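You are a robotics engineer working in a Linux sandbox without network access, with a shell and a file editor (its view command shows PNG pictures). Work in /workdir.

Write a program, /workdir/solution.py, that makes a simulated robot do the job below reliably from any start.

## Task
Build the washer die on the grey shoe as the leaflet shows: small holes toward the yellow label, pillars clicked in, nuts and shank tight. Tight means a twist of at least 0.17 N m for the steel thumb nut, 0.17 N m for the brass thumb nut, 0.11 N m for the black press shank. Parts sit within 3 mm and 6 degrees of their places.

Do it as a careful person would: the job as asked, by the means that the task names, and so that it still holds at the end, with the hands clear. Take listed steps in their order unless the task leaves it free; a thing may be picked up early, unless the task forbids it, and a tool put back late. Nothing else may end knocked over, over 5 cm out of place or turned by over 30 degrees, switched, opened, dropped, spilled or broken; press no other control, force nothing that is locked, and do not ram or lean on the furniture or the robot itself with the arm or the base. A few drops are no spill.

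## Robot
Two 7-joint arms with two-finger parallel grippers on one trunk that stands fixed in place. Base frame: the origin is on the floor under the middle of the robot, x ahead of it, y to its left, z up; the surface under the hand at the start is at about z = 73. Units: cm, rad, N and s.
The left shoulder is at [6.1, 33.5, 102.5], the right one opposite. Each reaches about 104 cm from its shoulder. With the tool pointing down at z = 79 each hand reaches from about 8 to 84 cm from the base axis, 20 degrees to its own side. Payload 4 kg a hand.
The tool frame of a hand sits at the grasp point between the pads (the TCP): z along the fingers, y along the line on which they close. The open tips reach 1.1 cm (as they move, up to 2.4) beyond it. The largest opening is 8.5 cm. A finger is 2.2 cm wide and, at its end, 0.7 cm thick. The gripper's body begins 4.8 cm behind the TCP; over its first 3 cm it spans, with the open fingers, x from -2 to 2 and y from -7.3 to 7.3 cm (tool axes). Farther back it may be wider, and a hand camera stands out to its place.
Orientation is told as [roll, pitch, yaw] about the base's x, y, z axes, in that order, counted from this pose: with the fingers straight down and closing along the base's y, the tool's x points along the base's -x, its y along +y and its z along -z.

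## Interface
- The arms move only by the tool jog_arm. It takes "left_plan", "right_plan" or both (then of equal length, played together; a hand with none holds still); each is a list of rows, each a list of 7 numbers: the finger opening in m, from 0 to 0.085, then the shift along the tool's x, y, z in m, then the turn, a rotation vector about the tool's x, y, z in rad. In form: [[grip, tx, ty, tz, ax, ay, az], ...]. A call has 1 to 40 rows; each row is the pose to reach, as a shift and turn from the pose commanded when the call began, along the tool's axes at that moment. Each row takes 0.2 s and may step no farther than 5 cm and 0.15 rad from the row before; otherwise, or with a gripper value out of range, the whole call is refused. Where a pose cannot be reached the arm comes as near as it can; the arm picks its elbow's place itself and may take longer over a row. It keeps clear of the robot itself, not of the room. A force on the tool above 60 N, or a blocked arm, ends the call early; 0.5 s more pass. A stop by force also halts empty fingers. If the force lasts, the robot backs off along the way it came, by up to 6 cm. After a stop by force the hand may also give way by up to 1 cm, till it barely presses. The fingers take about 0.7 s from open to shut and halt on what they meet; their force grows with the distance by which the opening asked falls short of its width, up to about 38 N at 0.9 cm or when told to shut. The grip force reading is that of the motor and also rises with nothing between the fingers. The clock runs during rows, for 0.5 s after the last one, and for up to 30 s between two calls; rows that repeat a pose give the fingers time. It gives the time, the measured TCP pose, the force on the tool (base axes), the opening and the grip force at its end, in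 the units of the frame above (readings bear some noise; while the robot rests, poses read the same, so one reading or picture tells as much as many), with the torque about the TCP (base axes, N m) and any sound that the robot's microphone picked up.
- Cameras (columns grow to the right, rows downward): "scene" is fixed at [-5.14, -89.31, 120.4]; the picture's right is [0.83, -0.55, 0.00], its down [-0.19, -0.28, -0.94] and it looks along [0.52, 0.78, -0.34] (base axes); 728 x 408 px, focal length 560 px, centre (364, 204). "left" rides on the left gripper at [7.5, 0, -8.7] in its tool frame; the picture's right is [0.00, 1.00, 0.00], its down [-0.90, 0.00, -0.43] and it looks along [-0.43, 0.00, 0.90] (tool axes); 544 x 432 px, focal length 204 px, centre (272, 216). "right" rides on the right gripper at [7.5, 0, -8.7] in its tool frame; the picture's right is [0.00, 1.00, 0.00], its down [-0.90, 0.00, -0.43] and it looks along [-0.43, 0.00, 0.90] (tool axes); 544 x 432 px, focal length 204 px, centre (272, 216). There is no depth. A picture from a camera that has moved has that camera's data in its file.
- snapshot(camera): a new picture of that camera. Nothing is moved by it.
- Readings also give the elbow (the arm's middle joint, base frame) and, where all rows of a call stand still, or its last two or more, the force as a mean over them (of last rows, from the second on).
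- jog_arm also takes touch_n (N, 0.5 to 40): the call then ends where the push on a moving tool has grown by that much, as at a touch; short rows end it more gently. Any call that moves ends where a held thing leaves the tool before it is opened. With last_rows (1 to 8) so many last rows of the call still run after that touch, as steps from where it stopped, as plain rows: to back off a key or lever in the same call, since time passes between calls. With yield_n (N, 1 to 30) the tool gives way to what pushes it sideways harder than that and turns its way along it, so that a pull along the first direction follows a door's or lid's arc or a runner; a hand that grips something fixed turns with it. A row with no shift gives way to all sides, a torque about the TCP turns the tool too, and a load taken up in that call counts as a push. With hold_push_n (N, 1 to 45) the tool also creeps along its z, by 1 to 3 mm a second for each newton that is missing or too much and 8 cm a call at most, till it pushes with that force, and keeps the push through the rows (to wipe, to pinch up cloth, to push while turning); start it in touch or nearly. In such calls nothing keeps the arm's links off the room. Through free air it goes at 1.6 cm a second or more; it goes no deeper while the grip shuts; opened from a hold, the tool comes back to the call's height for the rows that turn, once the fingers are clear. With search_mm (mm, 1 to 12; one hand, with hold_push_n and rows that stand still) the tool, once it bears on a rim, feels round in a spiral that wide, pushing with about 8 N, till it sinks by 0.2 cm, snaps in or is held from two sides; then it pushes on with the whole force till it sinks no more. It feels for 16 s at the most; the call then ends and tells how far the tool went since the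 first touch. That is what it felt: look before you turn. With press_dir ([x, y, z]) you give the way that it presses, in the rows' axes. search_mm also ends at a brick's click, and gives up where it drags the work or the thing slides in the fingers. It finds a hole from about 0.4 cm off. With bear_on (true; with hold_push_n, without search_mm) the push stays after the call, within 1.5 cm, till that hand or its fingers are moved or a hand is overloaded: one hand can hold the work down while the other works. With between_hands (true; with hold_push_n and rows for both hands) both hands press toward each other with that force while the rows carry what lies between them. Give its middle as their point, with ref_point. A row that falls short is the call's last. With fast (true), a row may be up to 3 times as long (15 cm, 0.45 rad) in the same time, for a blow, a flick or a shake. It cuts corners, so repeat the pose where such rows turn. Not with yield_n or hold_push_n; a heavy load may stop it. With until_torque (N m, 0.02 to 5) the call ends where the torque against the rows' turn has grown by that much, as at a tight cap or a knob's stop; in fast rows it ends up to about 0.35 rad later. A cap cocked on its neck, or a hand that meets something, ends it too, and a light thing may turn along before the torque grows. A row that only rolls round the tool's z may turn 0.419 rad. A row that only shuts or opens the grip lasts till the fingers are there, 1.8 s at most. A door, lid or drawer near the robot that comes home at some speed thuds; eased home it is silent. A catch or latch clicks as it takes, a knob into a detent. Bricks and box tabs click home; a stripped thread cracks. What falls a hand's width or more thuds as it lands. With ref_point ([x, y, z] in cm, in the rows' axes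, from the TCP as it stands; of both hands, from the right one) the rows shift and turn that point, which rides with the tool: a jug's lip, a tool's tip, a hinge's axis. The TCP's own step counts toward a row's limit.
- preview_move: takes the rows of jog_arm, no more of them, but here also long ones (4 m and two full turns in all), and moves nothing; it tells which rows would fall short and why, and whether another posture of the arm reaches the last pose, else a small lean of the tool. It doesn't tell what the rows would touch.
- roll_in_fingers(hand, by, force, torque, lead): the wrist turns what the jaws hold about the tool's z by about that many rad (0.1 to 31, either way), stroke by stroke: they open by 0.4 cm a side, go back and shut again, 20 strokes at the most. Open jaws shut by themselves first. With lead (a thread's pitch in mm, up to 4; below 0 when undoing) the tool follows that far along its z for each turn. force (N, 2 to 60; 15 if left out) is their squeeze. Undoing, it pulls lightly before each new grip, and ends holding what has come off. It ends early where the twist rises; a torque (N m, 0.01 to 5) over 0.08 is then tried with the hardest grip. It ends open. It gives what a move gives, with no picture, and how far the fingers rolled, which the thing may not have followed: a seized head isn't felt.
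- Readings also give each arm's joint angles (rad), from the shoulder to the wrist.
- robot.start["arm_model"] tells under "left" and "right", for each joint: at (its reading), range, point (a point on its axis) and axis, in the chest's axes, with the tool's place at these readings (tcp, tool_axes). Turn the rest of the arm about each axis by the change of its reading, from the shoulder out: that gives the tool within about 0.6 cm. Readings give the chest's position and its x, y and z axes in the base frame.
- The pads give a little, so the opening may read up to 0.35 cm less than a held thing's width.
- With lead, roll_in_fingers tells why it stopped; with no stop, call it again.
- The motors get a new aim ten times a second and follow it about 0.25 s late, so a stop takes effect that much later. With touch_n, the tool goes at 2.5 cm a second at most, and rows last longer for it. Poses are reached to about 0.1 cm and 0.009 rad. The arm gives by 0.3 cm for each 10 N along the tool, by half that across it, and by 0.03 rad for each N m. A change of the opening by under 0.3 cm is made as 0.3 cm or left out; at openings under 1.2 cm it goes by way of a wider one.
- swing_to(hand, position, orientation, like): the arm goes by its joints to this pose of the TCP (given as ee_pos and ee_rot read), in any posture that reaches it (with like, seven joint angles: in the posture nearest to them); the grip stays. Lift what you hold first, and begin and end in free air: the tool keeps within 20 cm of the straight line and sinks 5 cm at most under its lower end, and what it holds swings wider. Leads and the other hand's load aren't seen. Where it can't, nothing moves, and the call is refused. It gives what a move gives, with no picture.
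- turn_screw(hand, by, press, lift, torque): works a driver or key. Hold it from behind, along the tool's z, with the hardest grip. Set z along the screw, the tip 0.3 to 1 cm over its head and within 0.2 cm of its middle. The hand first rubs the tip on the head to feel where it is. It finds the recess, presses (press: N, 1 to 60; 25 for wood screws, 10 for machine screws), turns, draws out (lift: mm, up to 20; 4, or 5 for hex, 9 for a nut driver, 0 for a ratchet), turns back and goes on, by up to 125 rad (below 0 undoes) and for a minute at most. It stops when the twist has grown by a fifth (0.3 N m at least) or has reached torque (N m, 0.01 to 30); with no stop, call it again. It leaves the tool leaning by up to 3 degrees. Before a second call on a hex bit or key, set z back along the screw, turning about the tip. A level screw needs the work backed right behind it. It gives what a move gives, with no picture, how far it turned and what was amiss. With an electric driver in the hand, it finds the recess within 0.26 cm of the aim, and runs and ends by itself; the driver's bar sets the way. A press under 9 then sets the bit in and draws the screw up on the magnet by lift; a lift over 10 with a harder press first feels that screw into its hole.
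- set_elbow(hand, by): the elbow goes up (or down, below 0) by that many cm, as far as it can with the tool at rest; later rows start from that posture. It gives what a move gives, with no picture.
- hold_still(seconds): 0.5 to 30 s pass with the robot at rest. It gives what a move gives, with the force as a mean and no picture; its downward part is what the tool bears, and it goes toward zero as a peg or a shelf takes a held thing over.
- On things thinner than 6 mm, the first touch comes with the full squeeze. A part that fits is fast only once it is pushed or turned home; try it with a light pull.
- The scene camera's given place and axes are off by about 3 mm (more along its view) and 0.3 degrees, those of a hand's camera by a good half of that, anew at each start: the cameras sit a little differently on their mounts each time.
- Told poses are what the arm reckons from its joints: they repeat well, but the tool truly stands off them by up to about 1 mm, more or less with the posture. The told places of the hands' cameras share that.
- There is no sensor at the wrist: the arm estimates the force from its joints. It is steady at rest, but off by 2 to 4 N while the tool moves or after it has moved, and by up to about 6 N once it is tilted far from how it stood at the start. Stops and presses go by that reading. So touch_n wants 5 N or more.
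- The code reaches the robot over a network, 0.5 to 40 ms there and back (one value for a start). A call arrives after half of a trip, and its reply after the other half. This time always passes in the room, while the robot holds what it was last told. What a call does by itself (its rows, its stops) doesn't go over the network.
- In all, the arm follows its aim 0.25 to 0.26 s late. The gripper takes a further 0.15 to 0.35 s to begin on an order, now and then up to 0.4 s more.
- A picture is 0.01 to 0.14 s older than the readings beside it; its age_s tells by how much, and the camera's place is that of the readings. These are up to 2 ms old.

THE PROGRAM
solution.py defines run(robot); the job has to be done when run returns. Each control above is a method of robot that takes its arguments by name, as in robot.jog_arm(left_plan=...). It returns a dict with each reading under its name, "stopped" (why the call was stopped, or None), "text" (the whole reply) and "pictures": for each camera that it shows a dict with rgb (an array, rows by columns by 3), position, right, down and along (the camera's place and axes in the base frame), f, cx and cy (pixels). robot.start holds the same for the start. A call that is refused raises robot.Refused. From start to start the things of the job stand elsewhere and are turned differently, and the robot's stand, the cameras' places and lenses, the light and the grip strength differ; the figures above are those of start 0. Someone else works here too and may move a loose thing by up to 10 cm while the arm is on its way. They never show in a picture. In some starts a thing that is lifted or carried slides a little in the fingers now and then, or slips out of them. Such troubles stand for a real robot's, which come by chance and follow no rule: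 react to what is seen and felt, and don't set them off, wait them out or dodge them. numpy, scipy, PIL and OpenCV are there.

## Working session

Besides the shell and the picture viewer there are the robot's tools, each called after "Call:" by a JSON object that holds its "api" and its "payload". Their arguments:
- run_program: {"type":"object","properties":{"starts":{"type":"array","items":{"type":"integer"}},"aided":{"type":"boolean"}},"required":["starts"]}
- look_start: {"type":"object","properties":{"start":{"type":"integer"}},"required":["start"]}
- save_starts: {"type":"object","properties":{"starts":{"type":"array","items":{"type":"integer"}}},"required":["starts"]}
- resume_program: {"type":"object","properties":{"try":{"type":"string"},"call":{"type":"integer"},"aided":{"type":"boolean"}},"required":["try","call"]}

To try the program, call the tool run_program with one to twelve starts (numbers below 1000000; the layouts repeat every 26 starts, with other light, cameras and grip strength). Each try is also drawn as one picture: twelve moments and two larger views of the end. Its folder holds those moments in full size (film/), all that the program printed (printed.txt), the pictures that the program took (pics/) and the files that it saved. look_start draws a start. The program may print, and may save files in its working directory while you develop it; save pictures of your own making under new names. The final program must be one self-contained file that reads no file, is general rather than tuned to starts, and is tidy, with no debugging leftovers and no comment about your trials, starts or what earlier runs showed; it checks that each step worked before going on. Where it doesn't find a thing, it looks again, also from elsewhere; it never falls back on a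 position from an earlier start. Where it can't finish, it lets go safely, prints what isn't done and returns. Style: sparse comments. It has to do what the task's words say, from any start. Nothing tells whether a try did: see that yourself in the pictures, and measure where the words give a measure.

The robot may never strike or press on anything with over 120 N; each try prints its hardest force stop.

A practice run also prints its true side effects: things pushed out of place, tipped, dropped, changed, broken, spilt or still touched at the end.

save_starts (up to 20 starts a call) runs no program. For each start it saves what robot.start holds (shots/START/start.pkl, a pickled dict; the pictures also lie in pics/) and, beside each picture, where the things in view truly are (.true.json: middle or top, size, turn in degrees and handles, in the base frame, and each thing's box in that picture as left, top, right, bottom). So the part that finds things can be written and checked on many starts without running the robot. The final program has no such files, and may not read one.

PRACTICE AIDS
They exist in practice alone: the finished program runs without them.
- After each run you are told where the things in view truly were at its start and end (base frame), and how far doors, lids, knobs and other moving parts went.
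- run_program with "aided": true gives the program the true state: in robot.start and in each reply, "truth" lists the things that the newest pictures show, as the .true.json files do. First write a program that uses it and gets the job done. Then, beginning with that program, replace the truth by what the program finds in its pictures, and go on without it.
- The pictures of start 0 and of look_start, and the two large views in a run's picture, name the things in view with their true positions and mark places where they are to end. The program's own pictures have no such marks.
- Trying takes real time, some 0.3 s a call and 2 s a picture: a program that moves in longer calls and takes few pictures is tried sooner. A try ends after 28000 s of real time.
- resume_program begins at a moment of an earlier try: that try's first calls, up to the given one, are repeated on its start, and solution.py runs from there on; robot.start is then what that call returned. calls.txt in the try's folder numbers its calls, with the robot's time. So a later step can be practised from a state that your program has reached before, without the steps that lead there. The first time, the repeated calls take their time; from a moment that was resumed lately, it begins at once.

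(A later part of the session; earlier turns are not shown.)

```bash
cd /workdir && wc -l src/* && cat src/e_kinds.py src/h_scene.py
```

```text
    51 src/a_head.py
    91 src/b_solid.py
    91 src/c_view.py
   260 src/d_arm.py
   131 src/e_kinds.py
   137 src/f_fit.py
   167 src/g_find.py
   193 src/h_scene.py
   130 src/i_grasp.py
   257 src/j_robot.py
   197 src/k_plan.py
   368 src/l_job.py
    70 src/z_dbg.py
  2143 total
# ---------------------------------------------------------------- the things

class Kind:
    """hold: height over the foot at which the finger tips take the part; slant: how far the hand may lean in fitting it."""

    def __init__(self, name, solid, colour, count=1, hold=0.2, slant=0.0, two_ended=False):
        self.name, self.solid, self.colour, self.count = name, solid, colour, count
        self.hold, self.slant, self.two_ended = hold, slant, two_ended
        self.round = len(solid.boxes) == 0
        self.side_solid = Solid(rods=solid.rods, pitch=0.2, outline=True) if self.round else solid
        self.height = solid.rods[:, 4].max() if self.round else solid.boxes[0, 5]


def turned(*steps, bore=0):
    """A turned part from (radius, top) steps."""
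    tops = [0] + [top for _, top in steps]
    rods = [(0, 0, r, z0, z1) for (r, z1), z0 in zip(steps, tops)]
    return Solid(rods=rods, bores=[(0, 0, bore, 0, tops[-1])] if bore else (), pitch=0.2)


def plate(length, thick, holes, rods=()):
    return Solid([(-length / 2, length / 2, -2.7, 2.7, 0, thick)], rods, [(*h, 0, thick) for h in holes])


def pair(x, *rest):
    return [(x, 0, *rest), (-x, 0, *rest)]


# Ranges of lightness, yellowness and redness.
COLOURS = {'grey': ((-0.65, 2), (-0.25, 0.22), (-0.08, 0.1)), 'black': ((-4, -0.45), (-0.25, 0.25), (-0.08, 0.1)),
           'brass': ((-2, 2), (0.35, 2), (-0.06, 0.12)), 'yellow': ((-2, 2), (0.6, 2), (-0.5, -0.1)),
           'gold': ((-2, 2), (0.35, 2), (-0.2, 0.15)),
           'red': ((-2, 2), (0, 2), (0.4, 2)), 'green': ((-2, 2), (-0.25, 0.4), (-1, -0.25)),
           'blue': ((-2, 2), (-2, -0.35), (-0.4, 0.1)), 'any': ((-9, 9),) * 3}
STUD_X, PILLAR_X, LARGE_Y, SMALL_Y = 4.0, 8.0, 0.9, -1.4
RACK_Y, RACK_FLOOR, RACK_TOP = 8.82, 0.9, 2.7

SHOE = Kind('shoe', Solid([(-10.5, 10.5, -4.5, 4.5, 0, 2.2), (10.5, 12.85, -1.15, 1.15, 0, 0.5),
                           (-12.85, -10.5, -1.15, 1.15, 0, 0.5)],
                          pair(STUD_X, 0.39, 2.2, 5.2) + pair(11.7, 0.45, 0.5, 1.0),
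                          pair(PILLAR_X, 0.85, 0.6, 2.2)), 'grey')
BOARD = Kind('board', Solid([(-13.5, 13.5, -11, 11, 0, 0.9), (-12.15, 12.15, 7.06, 10.58, 0.9, RACK_TOP)],
                            [(x, 2.55, 0.73, 0.9, RACK_TOP) for x in (-10, -4)],
                            [(x, RACK_Y, r, 0.9, RACK_TOP) for x, r in
                             ((-10.5, 0.85), (-5.5, 0.85), (-0.5, 0.62), (4.5, 0.93), (10, 0.62))], 0.35), 'any')
LEAFLET = Kind('leaflet', Solid([(0, 0.15, -21.1, 21.1, 0, 29.7)], pitch=0.5), 'any')
LEAFLET_LEAN = 0.48
LEAFLET.solid.lumps.append(np.array(list(itertools.product((13, 19.5), (-21.1, 21.1), (0, 24)))) @ rot_y(LEAFLET_LEAN))
DIE = Kind('die plate', plate(10.4, 1.2, pair(STUD_X, 0.44) + [(0, LARGE_Y, 1.28), (0, SMALL_Y, 0.85)]), 'grey')
STRIPPER = Kind('stripper plate',
                plate(10.4, 1.0, pair(STUD_X, 0.44) + [(0, LARGE_Y, 0.98), (0, SMALL_Y, 0.49)]), 'blue')
SPACER = Kind('spacer plate',
              plate(10.4, 0.8, pair(STUD_X, 0.44) + [(0, LARGE_Y, 1.3), (0, -1.46, 0.85)]), 'green', hold=0.16)
HOLDER = Kind('punch plate', plate(20, 1.2, pair(PILLAR_X, 1.19) + [(0, LARGE_Y, 0.93), (0, SMALL_Y, 0.63)],
                                   pair(STUD_X, 0.39, 1.2, 4.2)), 'grey')
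TOP = Kind('top plate', plate(20, 1.2, pair(PILLAR_X, 1.19) + pair(STUD_X, 0.44) + [(0, 0, 0.62)]), 'red')
LARGE_RING = Kind('large die ring', turned((1.25, 1.2), bore=0.89), 'black', 1, 0.55, two_ended=True)
SMALL_RING = Kind('small die ring', turned((0.8, 1.2), bore=0.4), 'black', 1, 0.55, two_ended=True)
STEEL_NUT = Kind('steel thumb nut', turned((1.2, 1.4), bore=0.44), 'grey', 2, 0.45, two_ended=True)
BRASS_NUT = Kind('brass thumb nut', turned((1.2, 1.4), bore=0.44), 'gold', 2, 0.5, two_ended=True)
PILLAR = Kind('guide pillar', turned((0.6, 0.2), (0.8, 9.8), (0.6, 10)), 'any', 2, 6.5, 0.8, True)
SPRING = Kind('die spring', turned((1.27, 4.0), bore=0.92), 'yellow', 2, 2.1, 0.55, True)
SPRING.side_solid = Solid(rods=[(0, 0, 1.22, 0.1, 3.9)], pitch=0.2, outline=True, coiled=True)
BUSH = Kind('guide bush', turned((1.48, 0.6), (1.14, 3.93), bore=0.85), 'brass', 2, 1.6, 0.55)
LARGE_PUNCH = Kind('large punch', turned((0.9, 4.1), (1.2, 4.87)), 'grey', 1, 3.9, 0.3)
SMALL_PUNCH = Kind('small punch', turned((0.4, 2.0), (0.6, 4.1), (0.75, 4.87)), 'grey', 1, 3.9, 0.8)
SHANK = Kind('press shank', turned((0.52, 0.92), (1.2, 5.05)), 'black', 1, 3.0)

PLATES = (DIE, STRIPPER, SPACER, HOLDER, TOP)
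RINGS = (LARGE_RING, SMALL_RING)
ROUNDS = (*RINGS, STEEL_NUT, BRASS_NUT, SPRING, BUSH, LARGE_PUNCH, SMALL_PUNCH, SHANK, PILLAR)


class Thing:
    """A kind at a pose: R holds its axes as columns, t is the middle of its foot."""

    def __init__(self, kind, R, t):
        self.kind, self.R, self.t = kind, np.array(R), np.array(t, float)
        self.solid = kind.solid if abs(R[2, 2]) > 0.7 else kind.side_solid
        self.score, self.fitted = 0.0, False

    def world(self, p):
        return p @ self.R.T + self.t

    def local(self, p):
        return (p - self.t) @ self.R

    def distance(self, p, hollow=True):
        return self.solid.distance(self.local(p), hollow)

    def copy(self, kind=None):
        return Thing(kind or self.kind, self.R, self.t)

    def spun(self, angle):
        return Thing(self.kind, self.R @ rot_z(angle), self.t)

    def reversed(self):
        return Thing(self.kind, self.R @ rot_y(PI), self.world(UP * self.kind.height))

    def tilted(self, spin):
        R = turn(spin) @ self.R
        return Thing(self.kind, R, self.middle - R @ self.solid.middle)

    def righted(self, share):
        """The thing with that share of its tilt taken away."""
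        return self.tilted(unit(np.cross(self.R[:, 2], UP)) * self.tilt * share)

    def carried(self, before, after):
        """The thing as it goes along when another one moves from before to after."""
        return Thing(self.kind, after.R @ before.R.T @ self.R, after.world(before.local(self.t)))

    @property
    def middle(self):
        return self.world(self.solid.middle)

    @property
    def yaw(self):
        return np.arctan2(self.R[1, 0], self.R[0, 0])

    @property
    def tilt(self):
        return np.arccos(np.clip(self.R[2, 2], -1, 1))

    @property
    def level(self):
        return abs(self.R[2, 2]) > 0.998

    def __repr__(self):  #DBG
        return f'<{self.kind.name} {self.middle.round(2)} tilt {np.degrees(self.tilt):.0f} yaw {np.degrees(self.yaw):.1f} s {self.score:.2f}>'  #DBG


def clash(thing, others):
    """Whether the thing would reach into the table or into another thing."""
    p = thing.world(thing.solid.core)
    near = [o for o in others if o is not thing and o.distance(thing.middle, False) < thing.solid.radius]
    return p[:, 2].min() < TABLE - 0.3 or any(
        (o.distance(p) < -0.15).mean() > 0.08 or (thing.distance(o.world(o.solid.core), False) < -0.1).mean() > 0.08
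        for o in near)


def rests(thing, others):
    """Whether the thing touches the table or another thing."""
    p = thing.world(thing.solid.points)
    return p[:, 2].min() < TABLE + 0.35 or any(
        min(o.distance(p).min(), thing.distance(o.world(o.solid.points)).min()) < 0.35 for o in others)


def settle(thing, views, others, ground):
    """The best fit near this pose: flat on what is under it, or else tilted over an edge."""
    def rate(trial, penalty, *freedom):
        fit(trial, views, others, (4, 3, 2, 1.5), *freedom)
        trial.score = 0 if clash(trial, others) else likeness(trial, views, others) - penalty - unusual
        return trial

    views = nearest_views(views, thing.middle, 5)
    if thing.kind.round and not thing.kind.two_ended and not thing.level:
        thing = max(thing, thing.reversed(), key=lambda t: agreement(fit(t.copy(), views, others, (4, 2)), views, others))
    unusual = 0 if thing.tilt < 1 or thing.kind in (SHANK, SPRING) else 0.1
    outline = thing.world(thing.solid.points)
    foot, under = outline[:, 2].min(), ground.at(outline, 0.25)
    under = np.where(under < foot + 1.5, under, foot)
    low, high = under.min(), under.max()
    trials = [rate(thing.copy(), 0)]
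    if high - low > 0.3 and trials[0].score + clash(trials[0], others) > 0.1:
        other = thing.copy()
        other.t[2] += (high if high - foot > foot - low else low) - foot
        trials.append(rate(other, 0.03))
        axis = np.cross(unit(((under - under.mean()) @ (outline - thing.middle)) * (1, 1, 0)), UP)
        for angle in (0.3, 0.7) if thing.kind.height < 2 or not thing.level else ():
            tilted = thing.tilted(axis * min(angle, angle * 1.7 / thing.solid.radius))
            tilted.t[2] += low - tilted.world(thing.solid.points)[:, 2].min()
            rate(tilted, 0.06, (1, 1, 0.1), (0.05, 0.05, 0.2))
            if abs(tilted.tilt - thing.tilt) > 0.07:
                trials.append(tilted)
    return max(trials, key=lambda t: t.score)


def face_holes(thing, views, others):
    """A plate or its half-turned twin, whichever has its holes where the pictures do."""
    views = nearest_views(views, thing.middle, 5)
    twin = fit(thing.spun(PI), views, others, (2, 1.5))
    twin.score = thing.score + likeness(twin, views, others) - likeness(thing, views, others)
    return twin if twin.score > thing.score else thing


class Scene:
    """What is known to be on the table."""

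    def __init__(self):
        self.things, self.refuted = [], []
        self.shoe = self.board = None

    def of(self, kind):
        return [t for t in self.things if t.kind is kind]

    def missing(self, kinds=PLATES + ROUNDS):
        return [k for k in kinds if len(self.of(k)) < k.count]

    def loose(self):
        return [t for t in self.things if t.kind in PLATES + ROUNDS and not t.fitted]

    def others(self, *things):
        return [t for t in self.things if t not in things]

    def refute(self, thing):
        """Drops a thing; a find of its kind at that place counts for less from now on."""
        self.things = self.others(thing)
        self.refuted.append(thing)

    def doubts(self, thing):
        return [t for t in self.refuted if t.kind is thing.kind and np.linalg.norm(t.middle - thing.middle) < 1]

    def find_fixtures(self, plan, mounts):
        """Finds the shoe, the board and the leaflet, and with them the cameras' mounts."""
        def best(found, reaches=(6, 4, 3, 2)):
            for thing in found[:3]:
                views = nearest_views(plan.views, thing.world(thing.solid.middle * (1, 1, 0)), 8)
                fit(thing, views, reaches=reaches)
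                singly = sorted(agreement(fit(thing.copy(), [v], reaches=(6, 4, 3, 2)), [v]) for v in views)
                thing.score = sum(singly[-3:]) / 3
            return max((t for t in found[:3] if t.score > 0.28), key=lambda t: t.score, default=None)

        plan.explain([])
        self.shoe = best(plan.matches(SHOE, flat(3), 3))
        self.board = best(plan.matches(BOARD, flat(3, 2 * PI), 3))
        if self.shoe is None or self.board is None:
            return False
        self.things = [self.shoe, self.board]
        calibrate(self.things, plan.views, mounts)
        plan.explain([])
        leaning = [rot_z(a) @ rot_y(LEAFLET_LEAN) for a in np.radians(np.arange(-20, 21))]
        leaflet = best([t for t in plan.matches(LEAFLET, leaning, 60) if t.t[0] > self.shoe.t[0] + 8], (8, 5, 3, 2))
        self.things += [leaflet] if leaflet else []
        return self.face_label(plan.views)

    def face_label(self, views):
        """Turns the shoe's model so that the label is on its -y side."""
        yellow = []
        for side in (-1, 1):
            face = self.shoe.world(np.array([(x, 4.5 * side, z) for x in range(-4, 5) for z in (0.6, 1.1, 1.6)]))
            facing = [v for v in views if side * unit(self.shoe.local(v.eye) - (0, 4.5 * side, 1))[1] > 0.25]
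            yellow.append(tint(face, nearest_views(facing, face[13], 4))[1])
        if yellow[1] > yellow[0]:
            self.shoe.R = self.shoe.R @ rot_z(PI)
        return max(yellow) > 0.25

    def find(self, plan, earlier=()):
        """Adds the missing parts that the plan shows, the plain poses first; gives all candidates."""
        def candidates(kinds, attitudes, count):
            plan.explain(self.things)
            count = max(3, int(count * min(1.0, plan.size.prod() * CELL ** 2 / 4000)))
            return [settle(thing, plan.views, self.things, plan.relief)
                    for kind in self.missing(kinds) for group in attitudes(kind)
                    for thing in shortlist(plan.matches(kind, group, 15 * count), plan.views, count)]

        found = [t for t in earlier if not t.level]
        for thing in found:
            views = nearest_views(plan.views, thing.middle, 4)
            fit(thing, views, self.things, shift=(0.3, 0.3, 0.1), spin=(0.05, 0.05, 0.2))
            thing.score = likeness(thing, views, self.things) - 0.08
        for x in (-10.5, -5.5) if self.missing([PILLAR]) else ():
            pillar = Thing(PILLAR, np.eye(3), self.board.world(vec(x, RACK_Y, RACK_FLOOR)))
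            views = nearest_views(plan.views, pillar.middle, 5)
            pillar.score = likeness(fit(pillar, views, self.things, shift=(0.1, 0.1, 0)), views, self.things)
            self.accept([pillar], 0.45)
            found.append(pillar)
        if self.missing(PLATES):
            found += [face_holes(t, plan.views, self.things) for t in candidates(PLATES, plain, 4)]
            self.accept(found, 0.4)
        if self.missing(ROUNDS):
            found += candidates(ROUNDS, plain, 14)
            self.accept(found, 0.5)
        if self.missing(ROUNDS):
            found += candidates(ROUNDS, odd, 8)
        self.accept(found, 0.3)
        mark_known(plan.views, [])
        return found

    def find_fallen(self, kind, views, low, high, least):
        """Looks for a part at any height and tilt, as when it has dropped on the work."""
        starts, found = [], []
        for some in [views] if kind.round else [[v] for v in views[:3]]:
            plan = Plan(some, low, high)
            plan.explain(self.things)
            for plane, group in itertools.product(range(0, 16, 2 - kind.round), plain(kind) + odd(kind)):
                starts += plan.matches(kind, group, 2, plane)
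        mark_known(views, self.things)
        for thing in shortlist(starts, views, 24 if kind.round else 10):
            close = nearest_views(views, thing.middle, 4)
            axes = thing.R.T[:2] if thing.tilt < 1 else thing.R.T[1:2]
            for spin in [np.zeros(3)] + [a * axis for axis in axes for a in (0.35, -0.35)]:
                trial = fit(thing.tilted(spin), close, self.things, (8, 5, 3, 2, 1.5), (1, 1, 1), (0.3, 0.3, 0.3))
                if rests(trial, self.things) and not clash(trial, self.things):
                    trial.score = likeness(trial, close, self.things)
                    found.append(trial)
        log('  fallen', sorted(found, key=lambda t: -t.score)[:3])  #DBG
        self.accept(found, least)
        mark_known(views, [])

    def find_seated(self, places, views):
        """Adds the part if it has dropped into one of these places."""
        flush = places[0].kind in RINGS
        mark_known(views, self.things * flush)
        for thing in places:
            close = nearest_views(views, thing.middle, 4)
            fit(thing, close, self.things, (3, 2, 1.5), (0.03, 0.03, 0.15), (0, 0, 0))
            thing.score = likeness(thing, close, self.things)
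        log('  seated?', places)  #DBG
        best = max(places, key=lambda t: t.score)
        if best.score > (0.15 if flush else 0.38):
            best.score = 1
            self.things.append(best)
        mark_known(views, [])

    def accept(self, found, least):
        def worth(thing):
            return thing.score - 0.1 * len(self.doubts(thing))

        for thing in sorted(found, key=lambda t: -worth(t)):
            if worth(thing) > least and thing not in self.things and self.missing([thing.kind]):
                if not clash(thing, self.things):
                    self.things.append(thing)
```

```bash
cd /workdir && cat src/g_find.py src/f_fit.py
```

```text
# ---------------------------------------------------------------- finding

CELL = 0.125
PLANE_STEP = 0.9


class Relief:
    """The height of the given things over the table, on a grid."""

    LOW = vec(5, -85)

    def __init__(self, things):
        grid = np.full((1360, 880), TABLE, np.float32)
        lumps = [thing.world(lump) for thing in things for lump in thing.solid.lumps]
        for p in sorted(lumps, key=lambda p: p[:, 2].max()):
            outline = cv2.convexHull(np.round((p[:, :2] - self.LOW) / CELL * 16).astype(np.int32))
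            cv2.fillConvexPoly(grid, outline, max(TABLE, p[:, 2].max()), shift=4)
        self.grids = {0: grid}

    def at(self, p, margin=0.0):
        """The greatest height within the margin of each point."""
        n = int(round(margin / CELL))
        if n not in self.grids:
            self.grids[n] = cv2.dilate(self.grids[0], cv2.getStructuringElement(cv2.MORPH_ELLIPSE, (2 * n + 1,) * 2))
        i = np.clip(np.round((p[..., :2] - self.LOW) / CELL).astype(int), 0, (879, 1359))
        return self.grids[n][i[..., 1], i[..., 0]]

    def patch(self, low, size):
        i, j = np.round((low - self.LOW) / CELL).astype(int)
        return self.grids[0][j:j + size[1], i:i + size[0]].copy()


def mark_known(views, things):
    """Marks the edges of these things in the pictures, so that they count for no other."""
    for view in views:
        view.known[:] = 0
        for thing in things:
            if np.linalg.norm(view.eye - thing.middle) < 45 + thing.solid.radius:
                p, t = seen_edges(thing, view)
                ends = view.project(p[:, None] + t[:, None] * vec(-1, 1)[:, None] * thing.solid.pitch * 0.8)
                cv2.polylines(view.known, list(np.round(ends).astype(np.int32)), False, 1, 2)


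class Plan:
    """The pictures' edges, laid together on level planes over a rectangle of the table."""

    def __init__(self, views, low, high):
        self.views, self.low = views, np.array(low, float)
        self.size = np.ceil((np.array(high) - low) / CELL / 2).astype(int) * 2
        self.explain([])

    def explain(self, things):
        """Leaves out the edges of things that are known, and the room that they take."""
        self.planes = {}
        mark_known(self.views, things)
        self.relief = Relief([t for t in things if not t.kind.round and t.kind is not LEAFLET])
        self.ground, self.tops = (relief.patch(self.low, self.size) for relief in (self.relief, Relief(things)))
        self.free = self.tops < self.ground + 0.3

    def plane(self, level, coiled):
        """The edge directions on the plane that many steps over the table."""
        if (level, coiled) not in self.planes:
            z = TABLE + 0.35 + level * PLANE_STEP
            total = np.zeros((*self.size[::-1], 2), np.float32)
            weight = np.full(self.size[::-1], 0.03, np.float32)
            for v in self.views:
                h = v.eye[2] - z
                i0, i1 = (np.clip((v.eye[:2] + s * h - self.low) / CELL, 0, self.size).astype(int) for s in (-1, 1))
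                if (i1 - i0).min() < 4:
                    continue
                corner = vec(*(self.low + i0 * CELL), z) - v.eye
                K = np.array([[v.f, 0, v.centre[0]], [0, v.f, v.centre[1]], [0, 0, 1]])
                H = K @ v.axes.T @ np.c_[[CELL, 0, 0], [0, CELL, 0], corner]
                image, mask = (cv2.warpPerspective(a, H, (i1 - i0).tolist(), flags=mode | cv2.WARP_INVERSE_MAP)
                               for a, mode in ((v.layer(coiled), cv2.INTER_LINEAR),
                                               (v.usable * (2 - v.known), cv2.INTER_NEAREST)))
                x, y = (corner[k] + np.arange(i1[k] - i0[k]) * CELL for k in (0, 1))
                w = np.outer(np.exp(-2.5 * (y / h) ** 2), np.exp(-2.5 * (x / h) ** 2)).astype(np.float32)
                window = np.s_[i0[1]:i1[1], i0[0]:i1[0]]
                field = edge_directions(image, EDGE_FLOOR * min(1.0, CELL * v.f / h))
                total[window] += field * (w * (mask == 2))[..., None]
                weight[window] += w * mask * np.float32(0.5)
            self.planes[level, coiled] = (total / weight[..., None]).astype(np.float16)
        return self.planes[level, coiled]

    def field(self, height, coiled):
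        """The edge directions at a height over whatever is known to lie there."""
        levels = np.round((self.ground + height - TABLE - 0.35) / PLANE_STEP).astype(np.int8)
        field = np.zeros((*levels.shape, 2), np.float32)
        for level in np.unique(levels[self.free]):
            here = self.free & (levels == level)
            field[here] = self.plane(level, coiled)[here]
        return field

    def matches(self, kind, attitudes, count, plane=None):
        """The best places for a kind's outline as seen from above: on what is known, or in the plane given."""
        solid, up = Thing(kind, attitudes[0], UP).solid, attitudes[0][2]
        scale = 1 if solid.radius < 2 or len(attitudes) == 1 else 2
        cell = CELL * scale
        heights = (solid.points - solid.middle) @ up
        level = heights.max() * abs(up[2]) if kind.round else heights.min() + kind.height * (kind is not LEAFLET)
        if plane is None:
            field, ground, free = self.field(level - heights.min(), solid.coiled), self.ground, self.free
        else:
            field = self.plane(plane, solid.coiled).astype(np.float32)
            ground = np.full_like(self.ground, TABLE + 0.35 + plane * PLANE_STEP - level + heights.min())
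            free = (ground > TABLE - 0.5) & (ground < ndimage.maximum_filter(self.tops, int(2 * solid.radius / CELL)) + 1)
        field = cv2.split(cv2.resize(field, None, fx=1 / scale, fy=1 / scale, interpolation=cv2.INTER_AREA))
        points, tangents = solid.edges(solid.middle + 500 * up)
        near = np.abs((points - solid.middle) @ up - level) < (0.7 if abs(up[2]) < 0.5 else 0.25)
        points, tangents = points[near] - solid.middle, tangents[near]
        share = np.full(len(points), 1 / ((tangents @ attitudes[0].T)[:, :2] ** 2).sum())
        if solid.outline:
            # A straight edge that runs on past both ends is no such part.
            side, step = tangents[:, 2] > 0.5, UP * (kind.height + 0.5)
            points = np.vstack([points, points[side] + step, points[side] - step])
            tangents = np.vstack([tangents, tangents[side], tangents[side]])
            share = np.r_[share, -0.4 * share[side], -0.4 * share[side]]
        half = int(np.linalg.norm(points, axis=1).max() / cell) + 3
        best = np.zeros(field[0].shape, np.float32)
        which = np.zeros(best.shape, np.uint8)
        for n, R in enumerate(attitudes):
            p, t = points @ R.T, tangents @ R.T
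            weights = np.c_[t[:, 1] ** 2 - t[:, 0] ** 2, -2 * t[:, 0] * t[:, 1]] * share[:, None]
            kernel = np.zeros((2 * half + 1, 2 * half + 1, 2), np.float32)
            i = np.round(p[:, :2] / cell).astype(int) + half
            np.add.at(kernel, (i[:, 1], i[:, 0]), weights)
            kernel = cv2.split(cv2.GaussianBlur(kernel, (0, 0), 0.5))
            score = sum(cv2.filter2D(f, -1, k, borderType=cv2.BORDER_CONSTANT) for f, k in zip(field, kernel))
            which[score > best] = n
            best = np.maximum(best, score)
        best *= free[::scale, ::scale]
        peaks = np.argwhere((best == ndimage.maximum_filter(best, int(2.0 / cell))) & (best > 0.08))
        found = []
        for j, i in sorted(peaks, key=lambda k: -best[k[0], k[1]])[:count]:
            R = attitudes[which[j, i]]
            middle = vec(*(self.low + (vec(i, j) + (scale - 1) / 4) * cell), ground[j * scale, i * scale] - heights.min())
            found.append(Thing(kind, R, middle - R @ solid.middle))
            found[-1].score = best[j, i]
        return found


def flat(step, span=PI):
    return [rot_z(a) for a in np.arange(0, span - 1e-6, np.radians(step))]


def plain(kind):
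    return [flat(360 if kind.round else 4)]


def odd(kind):
    """Groups of attitudes of a turned part that has fallen over."""
    lying = [R @ rot_y(PI / 2) for R in flat(12, PI if kind.two_ended else 2 * PI)]
    return [lying] + [[rot_y(PI)]] * (not kind.two_ended) if kind.round else []


def shortlist(things, views, count):
    """The best so many of the things whose colour the pictures bear out; those in a crowd count for less."""
    chosen, things = [], list(things)
    places, scores = np.array([t.middle for t in things]), vec(*(t.score for t in things))
    while len(chosen) < count and scores.any():
        k = scores.argmax()
        scores[k] = 0
        if hue_match(things[k], nearest_views(views, places[k], 3)) > 0.1:
            chosen.append(things[k])
            scores[np.linalg.norm(places - places[k], axis=1) < 15] *= 0.93
    return chosen
# ---------------------------------------------------------------- fitting

def nearest_views(views, p, count):
    seeing = [v for v in views if v.shows(p[None])[0]]
    return sorted(seeing, key=lambda v: np.linalg.norm(v.eye - p))[:count]


def seen_edges(thing, view, others=()):
    p, t = thing.solid.edges(thing.local(view.eye))
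    p, t = thing.world(p), t @ thing.R.T
    keep = view.shows(p)
    way = unit(view.eye - thing.middle)
    for other in others:
        off = other.middle - thing.middle
        apart = np.linalg.norm(off - way * max(0, off @ way))
        if other is not thing and keep.any() and apart < thing.solid.radius + other.solid.radius:
            keep[keep] = ~other.solid.hides(other.local(p[keep]), other.local(view.eye))
    return p[keep], t[keep]


def edge_rows(view, p, t, reach, coiled=False):
    """Per edge point: the change of its picture offset per cm of shift, the offset, the weight."""
    normal, offset, strength = view.edge_offsets(p, t, reach, coiled)
    c = (p - view.eye) @ view.axes
    rate = np.c_[normal, -(normal * c[:, :2]).sum(1) / c[:, 2]] * view.f / c[:, 2:]
    return rate @ view.axes.T, offset, strength


def robust_step(J, r, w, prior, moved, scale):
    step = np.zeros(J.shape[1])
    for _ in range(4):
        weights = w / (1 + ((r - J @ step) / scale) ** 2)
        step = np.linalg.solve(J.T @ (J * weights[:, None]) + np.diag(prior ** -2.0),
                               J.T @ (weights * r) - moved / prior ** 2)
    return step


def fit(thing, views, others=(), reaches=(3, 2, 1.5), shift=(1, 1, 0), spin=(0, 0, 1), frame=np.eye(3)):
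    """Moves the thing onto the pictures' edges; shift and spin say how freely, in frame's axes."""
    prior, moved = np.r_[shift, spin] + 1e-5, np.zeros(6)
    for reach in reaches:
        middle, rows = thing.middle, []
        for view in views:
            p, t = seen_edges(thing, view, others)
            if len(p) > 3:
                rate, offset, strength = edge_rows(view, p, t, reach, thing.solid.coiled)
                rows.append(np.c_[rate @ frame, np.cross(p - middle, rate) @ frame, offset, strength])
        if not rows:
            break
        rows = np.vstack(rows)
        step = robust_step(rows[:, :6], rows[:, 6], rows[:, 7], prior, moved, 0.3 * reach)
        moved += step
        thing.R = turn(frame @ step[3:]) @ thing.R
        thing.t = middle + frame @ step[:3] - thing.R @ thing.solid.middle
    return thing


def edge_match(view, p, t, coiled=False):
    """Per point: its place in the picture, its direction there, and from -1 to 1 how an edge runs along."""
    uv = view.project(p)
    d = view.project(p + 0.02 * t) - uv
    x, y = unit(d).T
    field = view.directions(uv, coiled)
    return uv, d, field[:, 0] * (y * y - x * x) - field[:, 1] * 2 * x * y


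def agreement(thing, views, others=()):
    """From 0 to 1: how much of the thing's outline, on all its sides, lies on the pictures' edges."""
    total, count = np.zeros(4), np.zeros(4)
    heading = np.arctan2(thing.R[1, 2], thing.R[0, 2]) if thing.kind.round and thing.tilt % PI > 1 else thing.yaw
    for view in views:
        p, t = seen_edges(thing, view, others)
        if len(p) > 3:
            uv, d, match = edge_match(view, p, t, thing.solid.coiled)
            known = sample(view.known, uv, cv2.INTER_NEAREST)
            x, y, _ = (np.cross(t, unit(p - view.eye)) @ rot_z(heading)).T
            out = (p - thing.middle) @ rot_z(heading)
            side = np.where(abs(x) > abs(y), out[:, 0] > 0, 2 + (out[:, 1] > 0))
            length = np.hypot(*d.T)
            total += np.bincount(side, match * length * (1 - known), 4)
            count += np.bincount(side, length * (1 - 0.7 * known), 4)
    if not count.any():
        return 0.0
    mean = total.sum() / count.sum()
    spare = 0.05 * count.sum()
    return 0.6 * mean + 0.4 * ((total + spare * mean) / (count + spare)).min()


def tint(points, views):
    """Lightness, yellowness and redness at these points, as logarithms over the pictures' grey."""
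    seen = [np.log((sample(v.image, v.project(points[v.shows(points)])) + 4) / v.grey) for v in views]
    r, g, b = np.vstack(seen + [np.zeros((1, 3))]).T
    yellow = (r + g) / 2 - b
    return np.median([(r + g + b) / 3, yellow, r - g - 0.36 * yellow], axis=1)


def hue_match(thing, views):
    low, high = np.array(COLOURS[thing.kind.colour]).T
    seen = tint(thing.world(thing.solid.core), views)
    off = (seen - np.clip(seen, low, high)) / (0.4, 0.2, 0.06)
    return np.exp(-0.5 * off @ off)


def likeness(thing, views, others=()):
    return agreement(thing, views, others) * hue_match(thing, views)


def calibrate(things, views, mounts):
    """Fits the cameras' mounts together with things that lie flat on the table."""
    n = 3 * len(things)
    prior = np.r_[np.ones(n), np.tile([0.25, 0.25, 0.3, 0.004, 0.004, 0.004], len(mounts))]
    for reach in (8, 8, 6, 5, 4, 3, 2.5, 2, 1.5):
        blocks = []
        for view, (i, thing) in itertools.product(views, enumerate(things)):
            if np.linalg.norm(view.eye - thing.middle) > 40:
                continue
            p, t = seen_edges(thing, view)
            if len(p) < 10:
                continue
            rate, offset, strength = edge_rows(view, p, t, reach)
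            block = np.zeros((len(p), len(prior) + 2))
            block[:, 3 * i:3 * i + 3] = np.c_[rate[:, :2], np.cross(p - thing.t, rate)[:, 2]]
            k = n + 6 * [m is view.mount for m in mounts].index(True)
            block[:, k:k + 6] = -np.c_[rate @ view.told_axes, np.cross(p - view.eye, rate) @ view.axes]
            block[:, -2:] = np.c_[offset, strength * 0.2]
            blocks.append(block)
        rows = np.vstack(blocks)
        step = robust_step(rows[:, :-2], rows[:, -2], rows[:, -1], prior, np.r_[np.zeros(n), np.ravel(mounts)],
                           0.3 * reach)
        for thing, (x, y, a) in zip(things, step[:n].reshape(-1, 3)):
            thing.t, thing.R = thing.t + (x, y, 0), rot_z(a) @ thing.R
        for mount, change in zip(mounts, step[n:].reshape(-1, 6)):
            mount += change
        for view in views:
            view.update()
```

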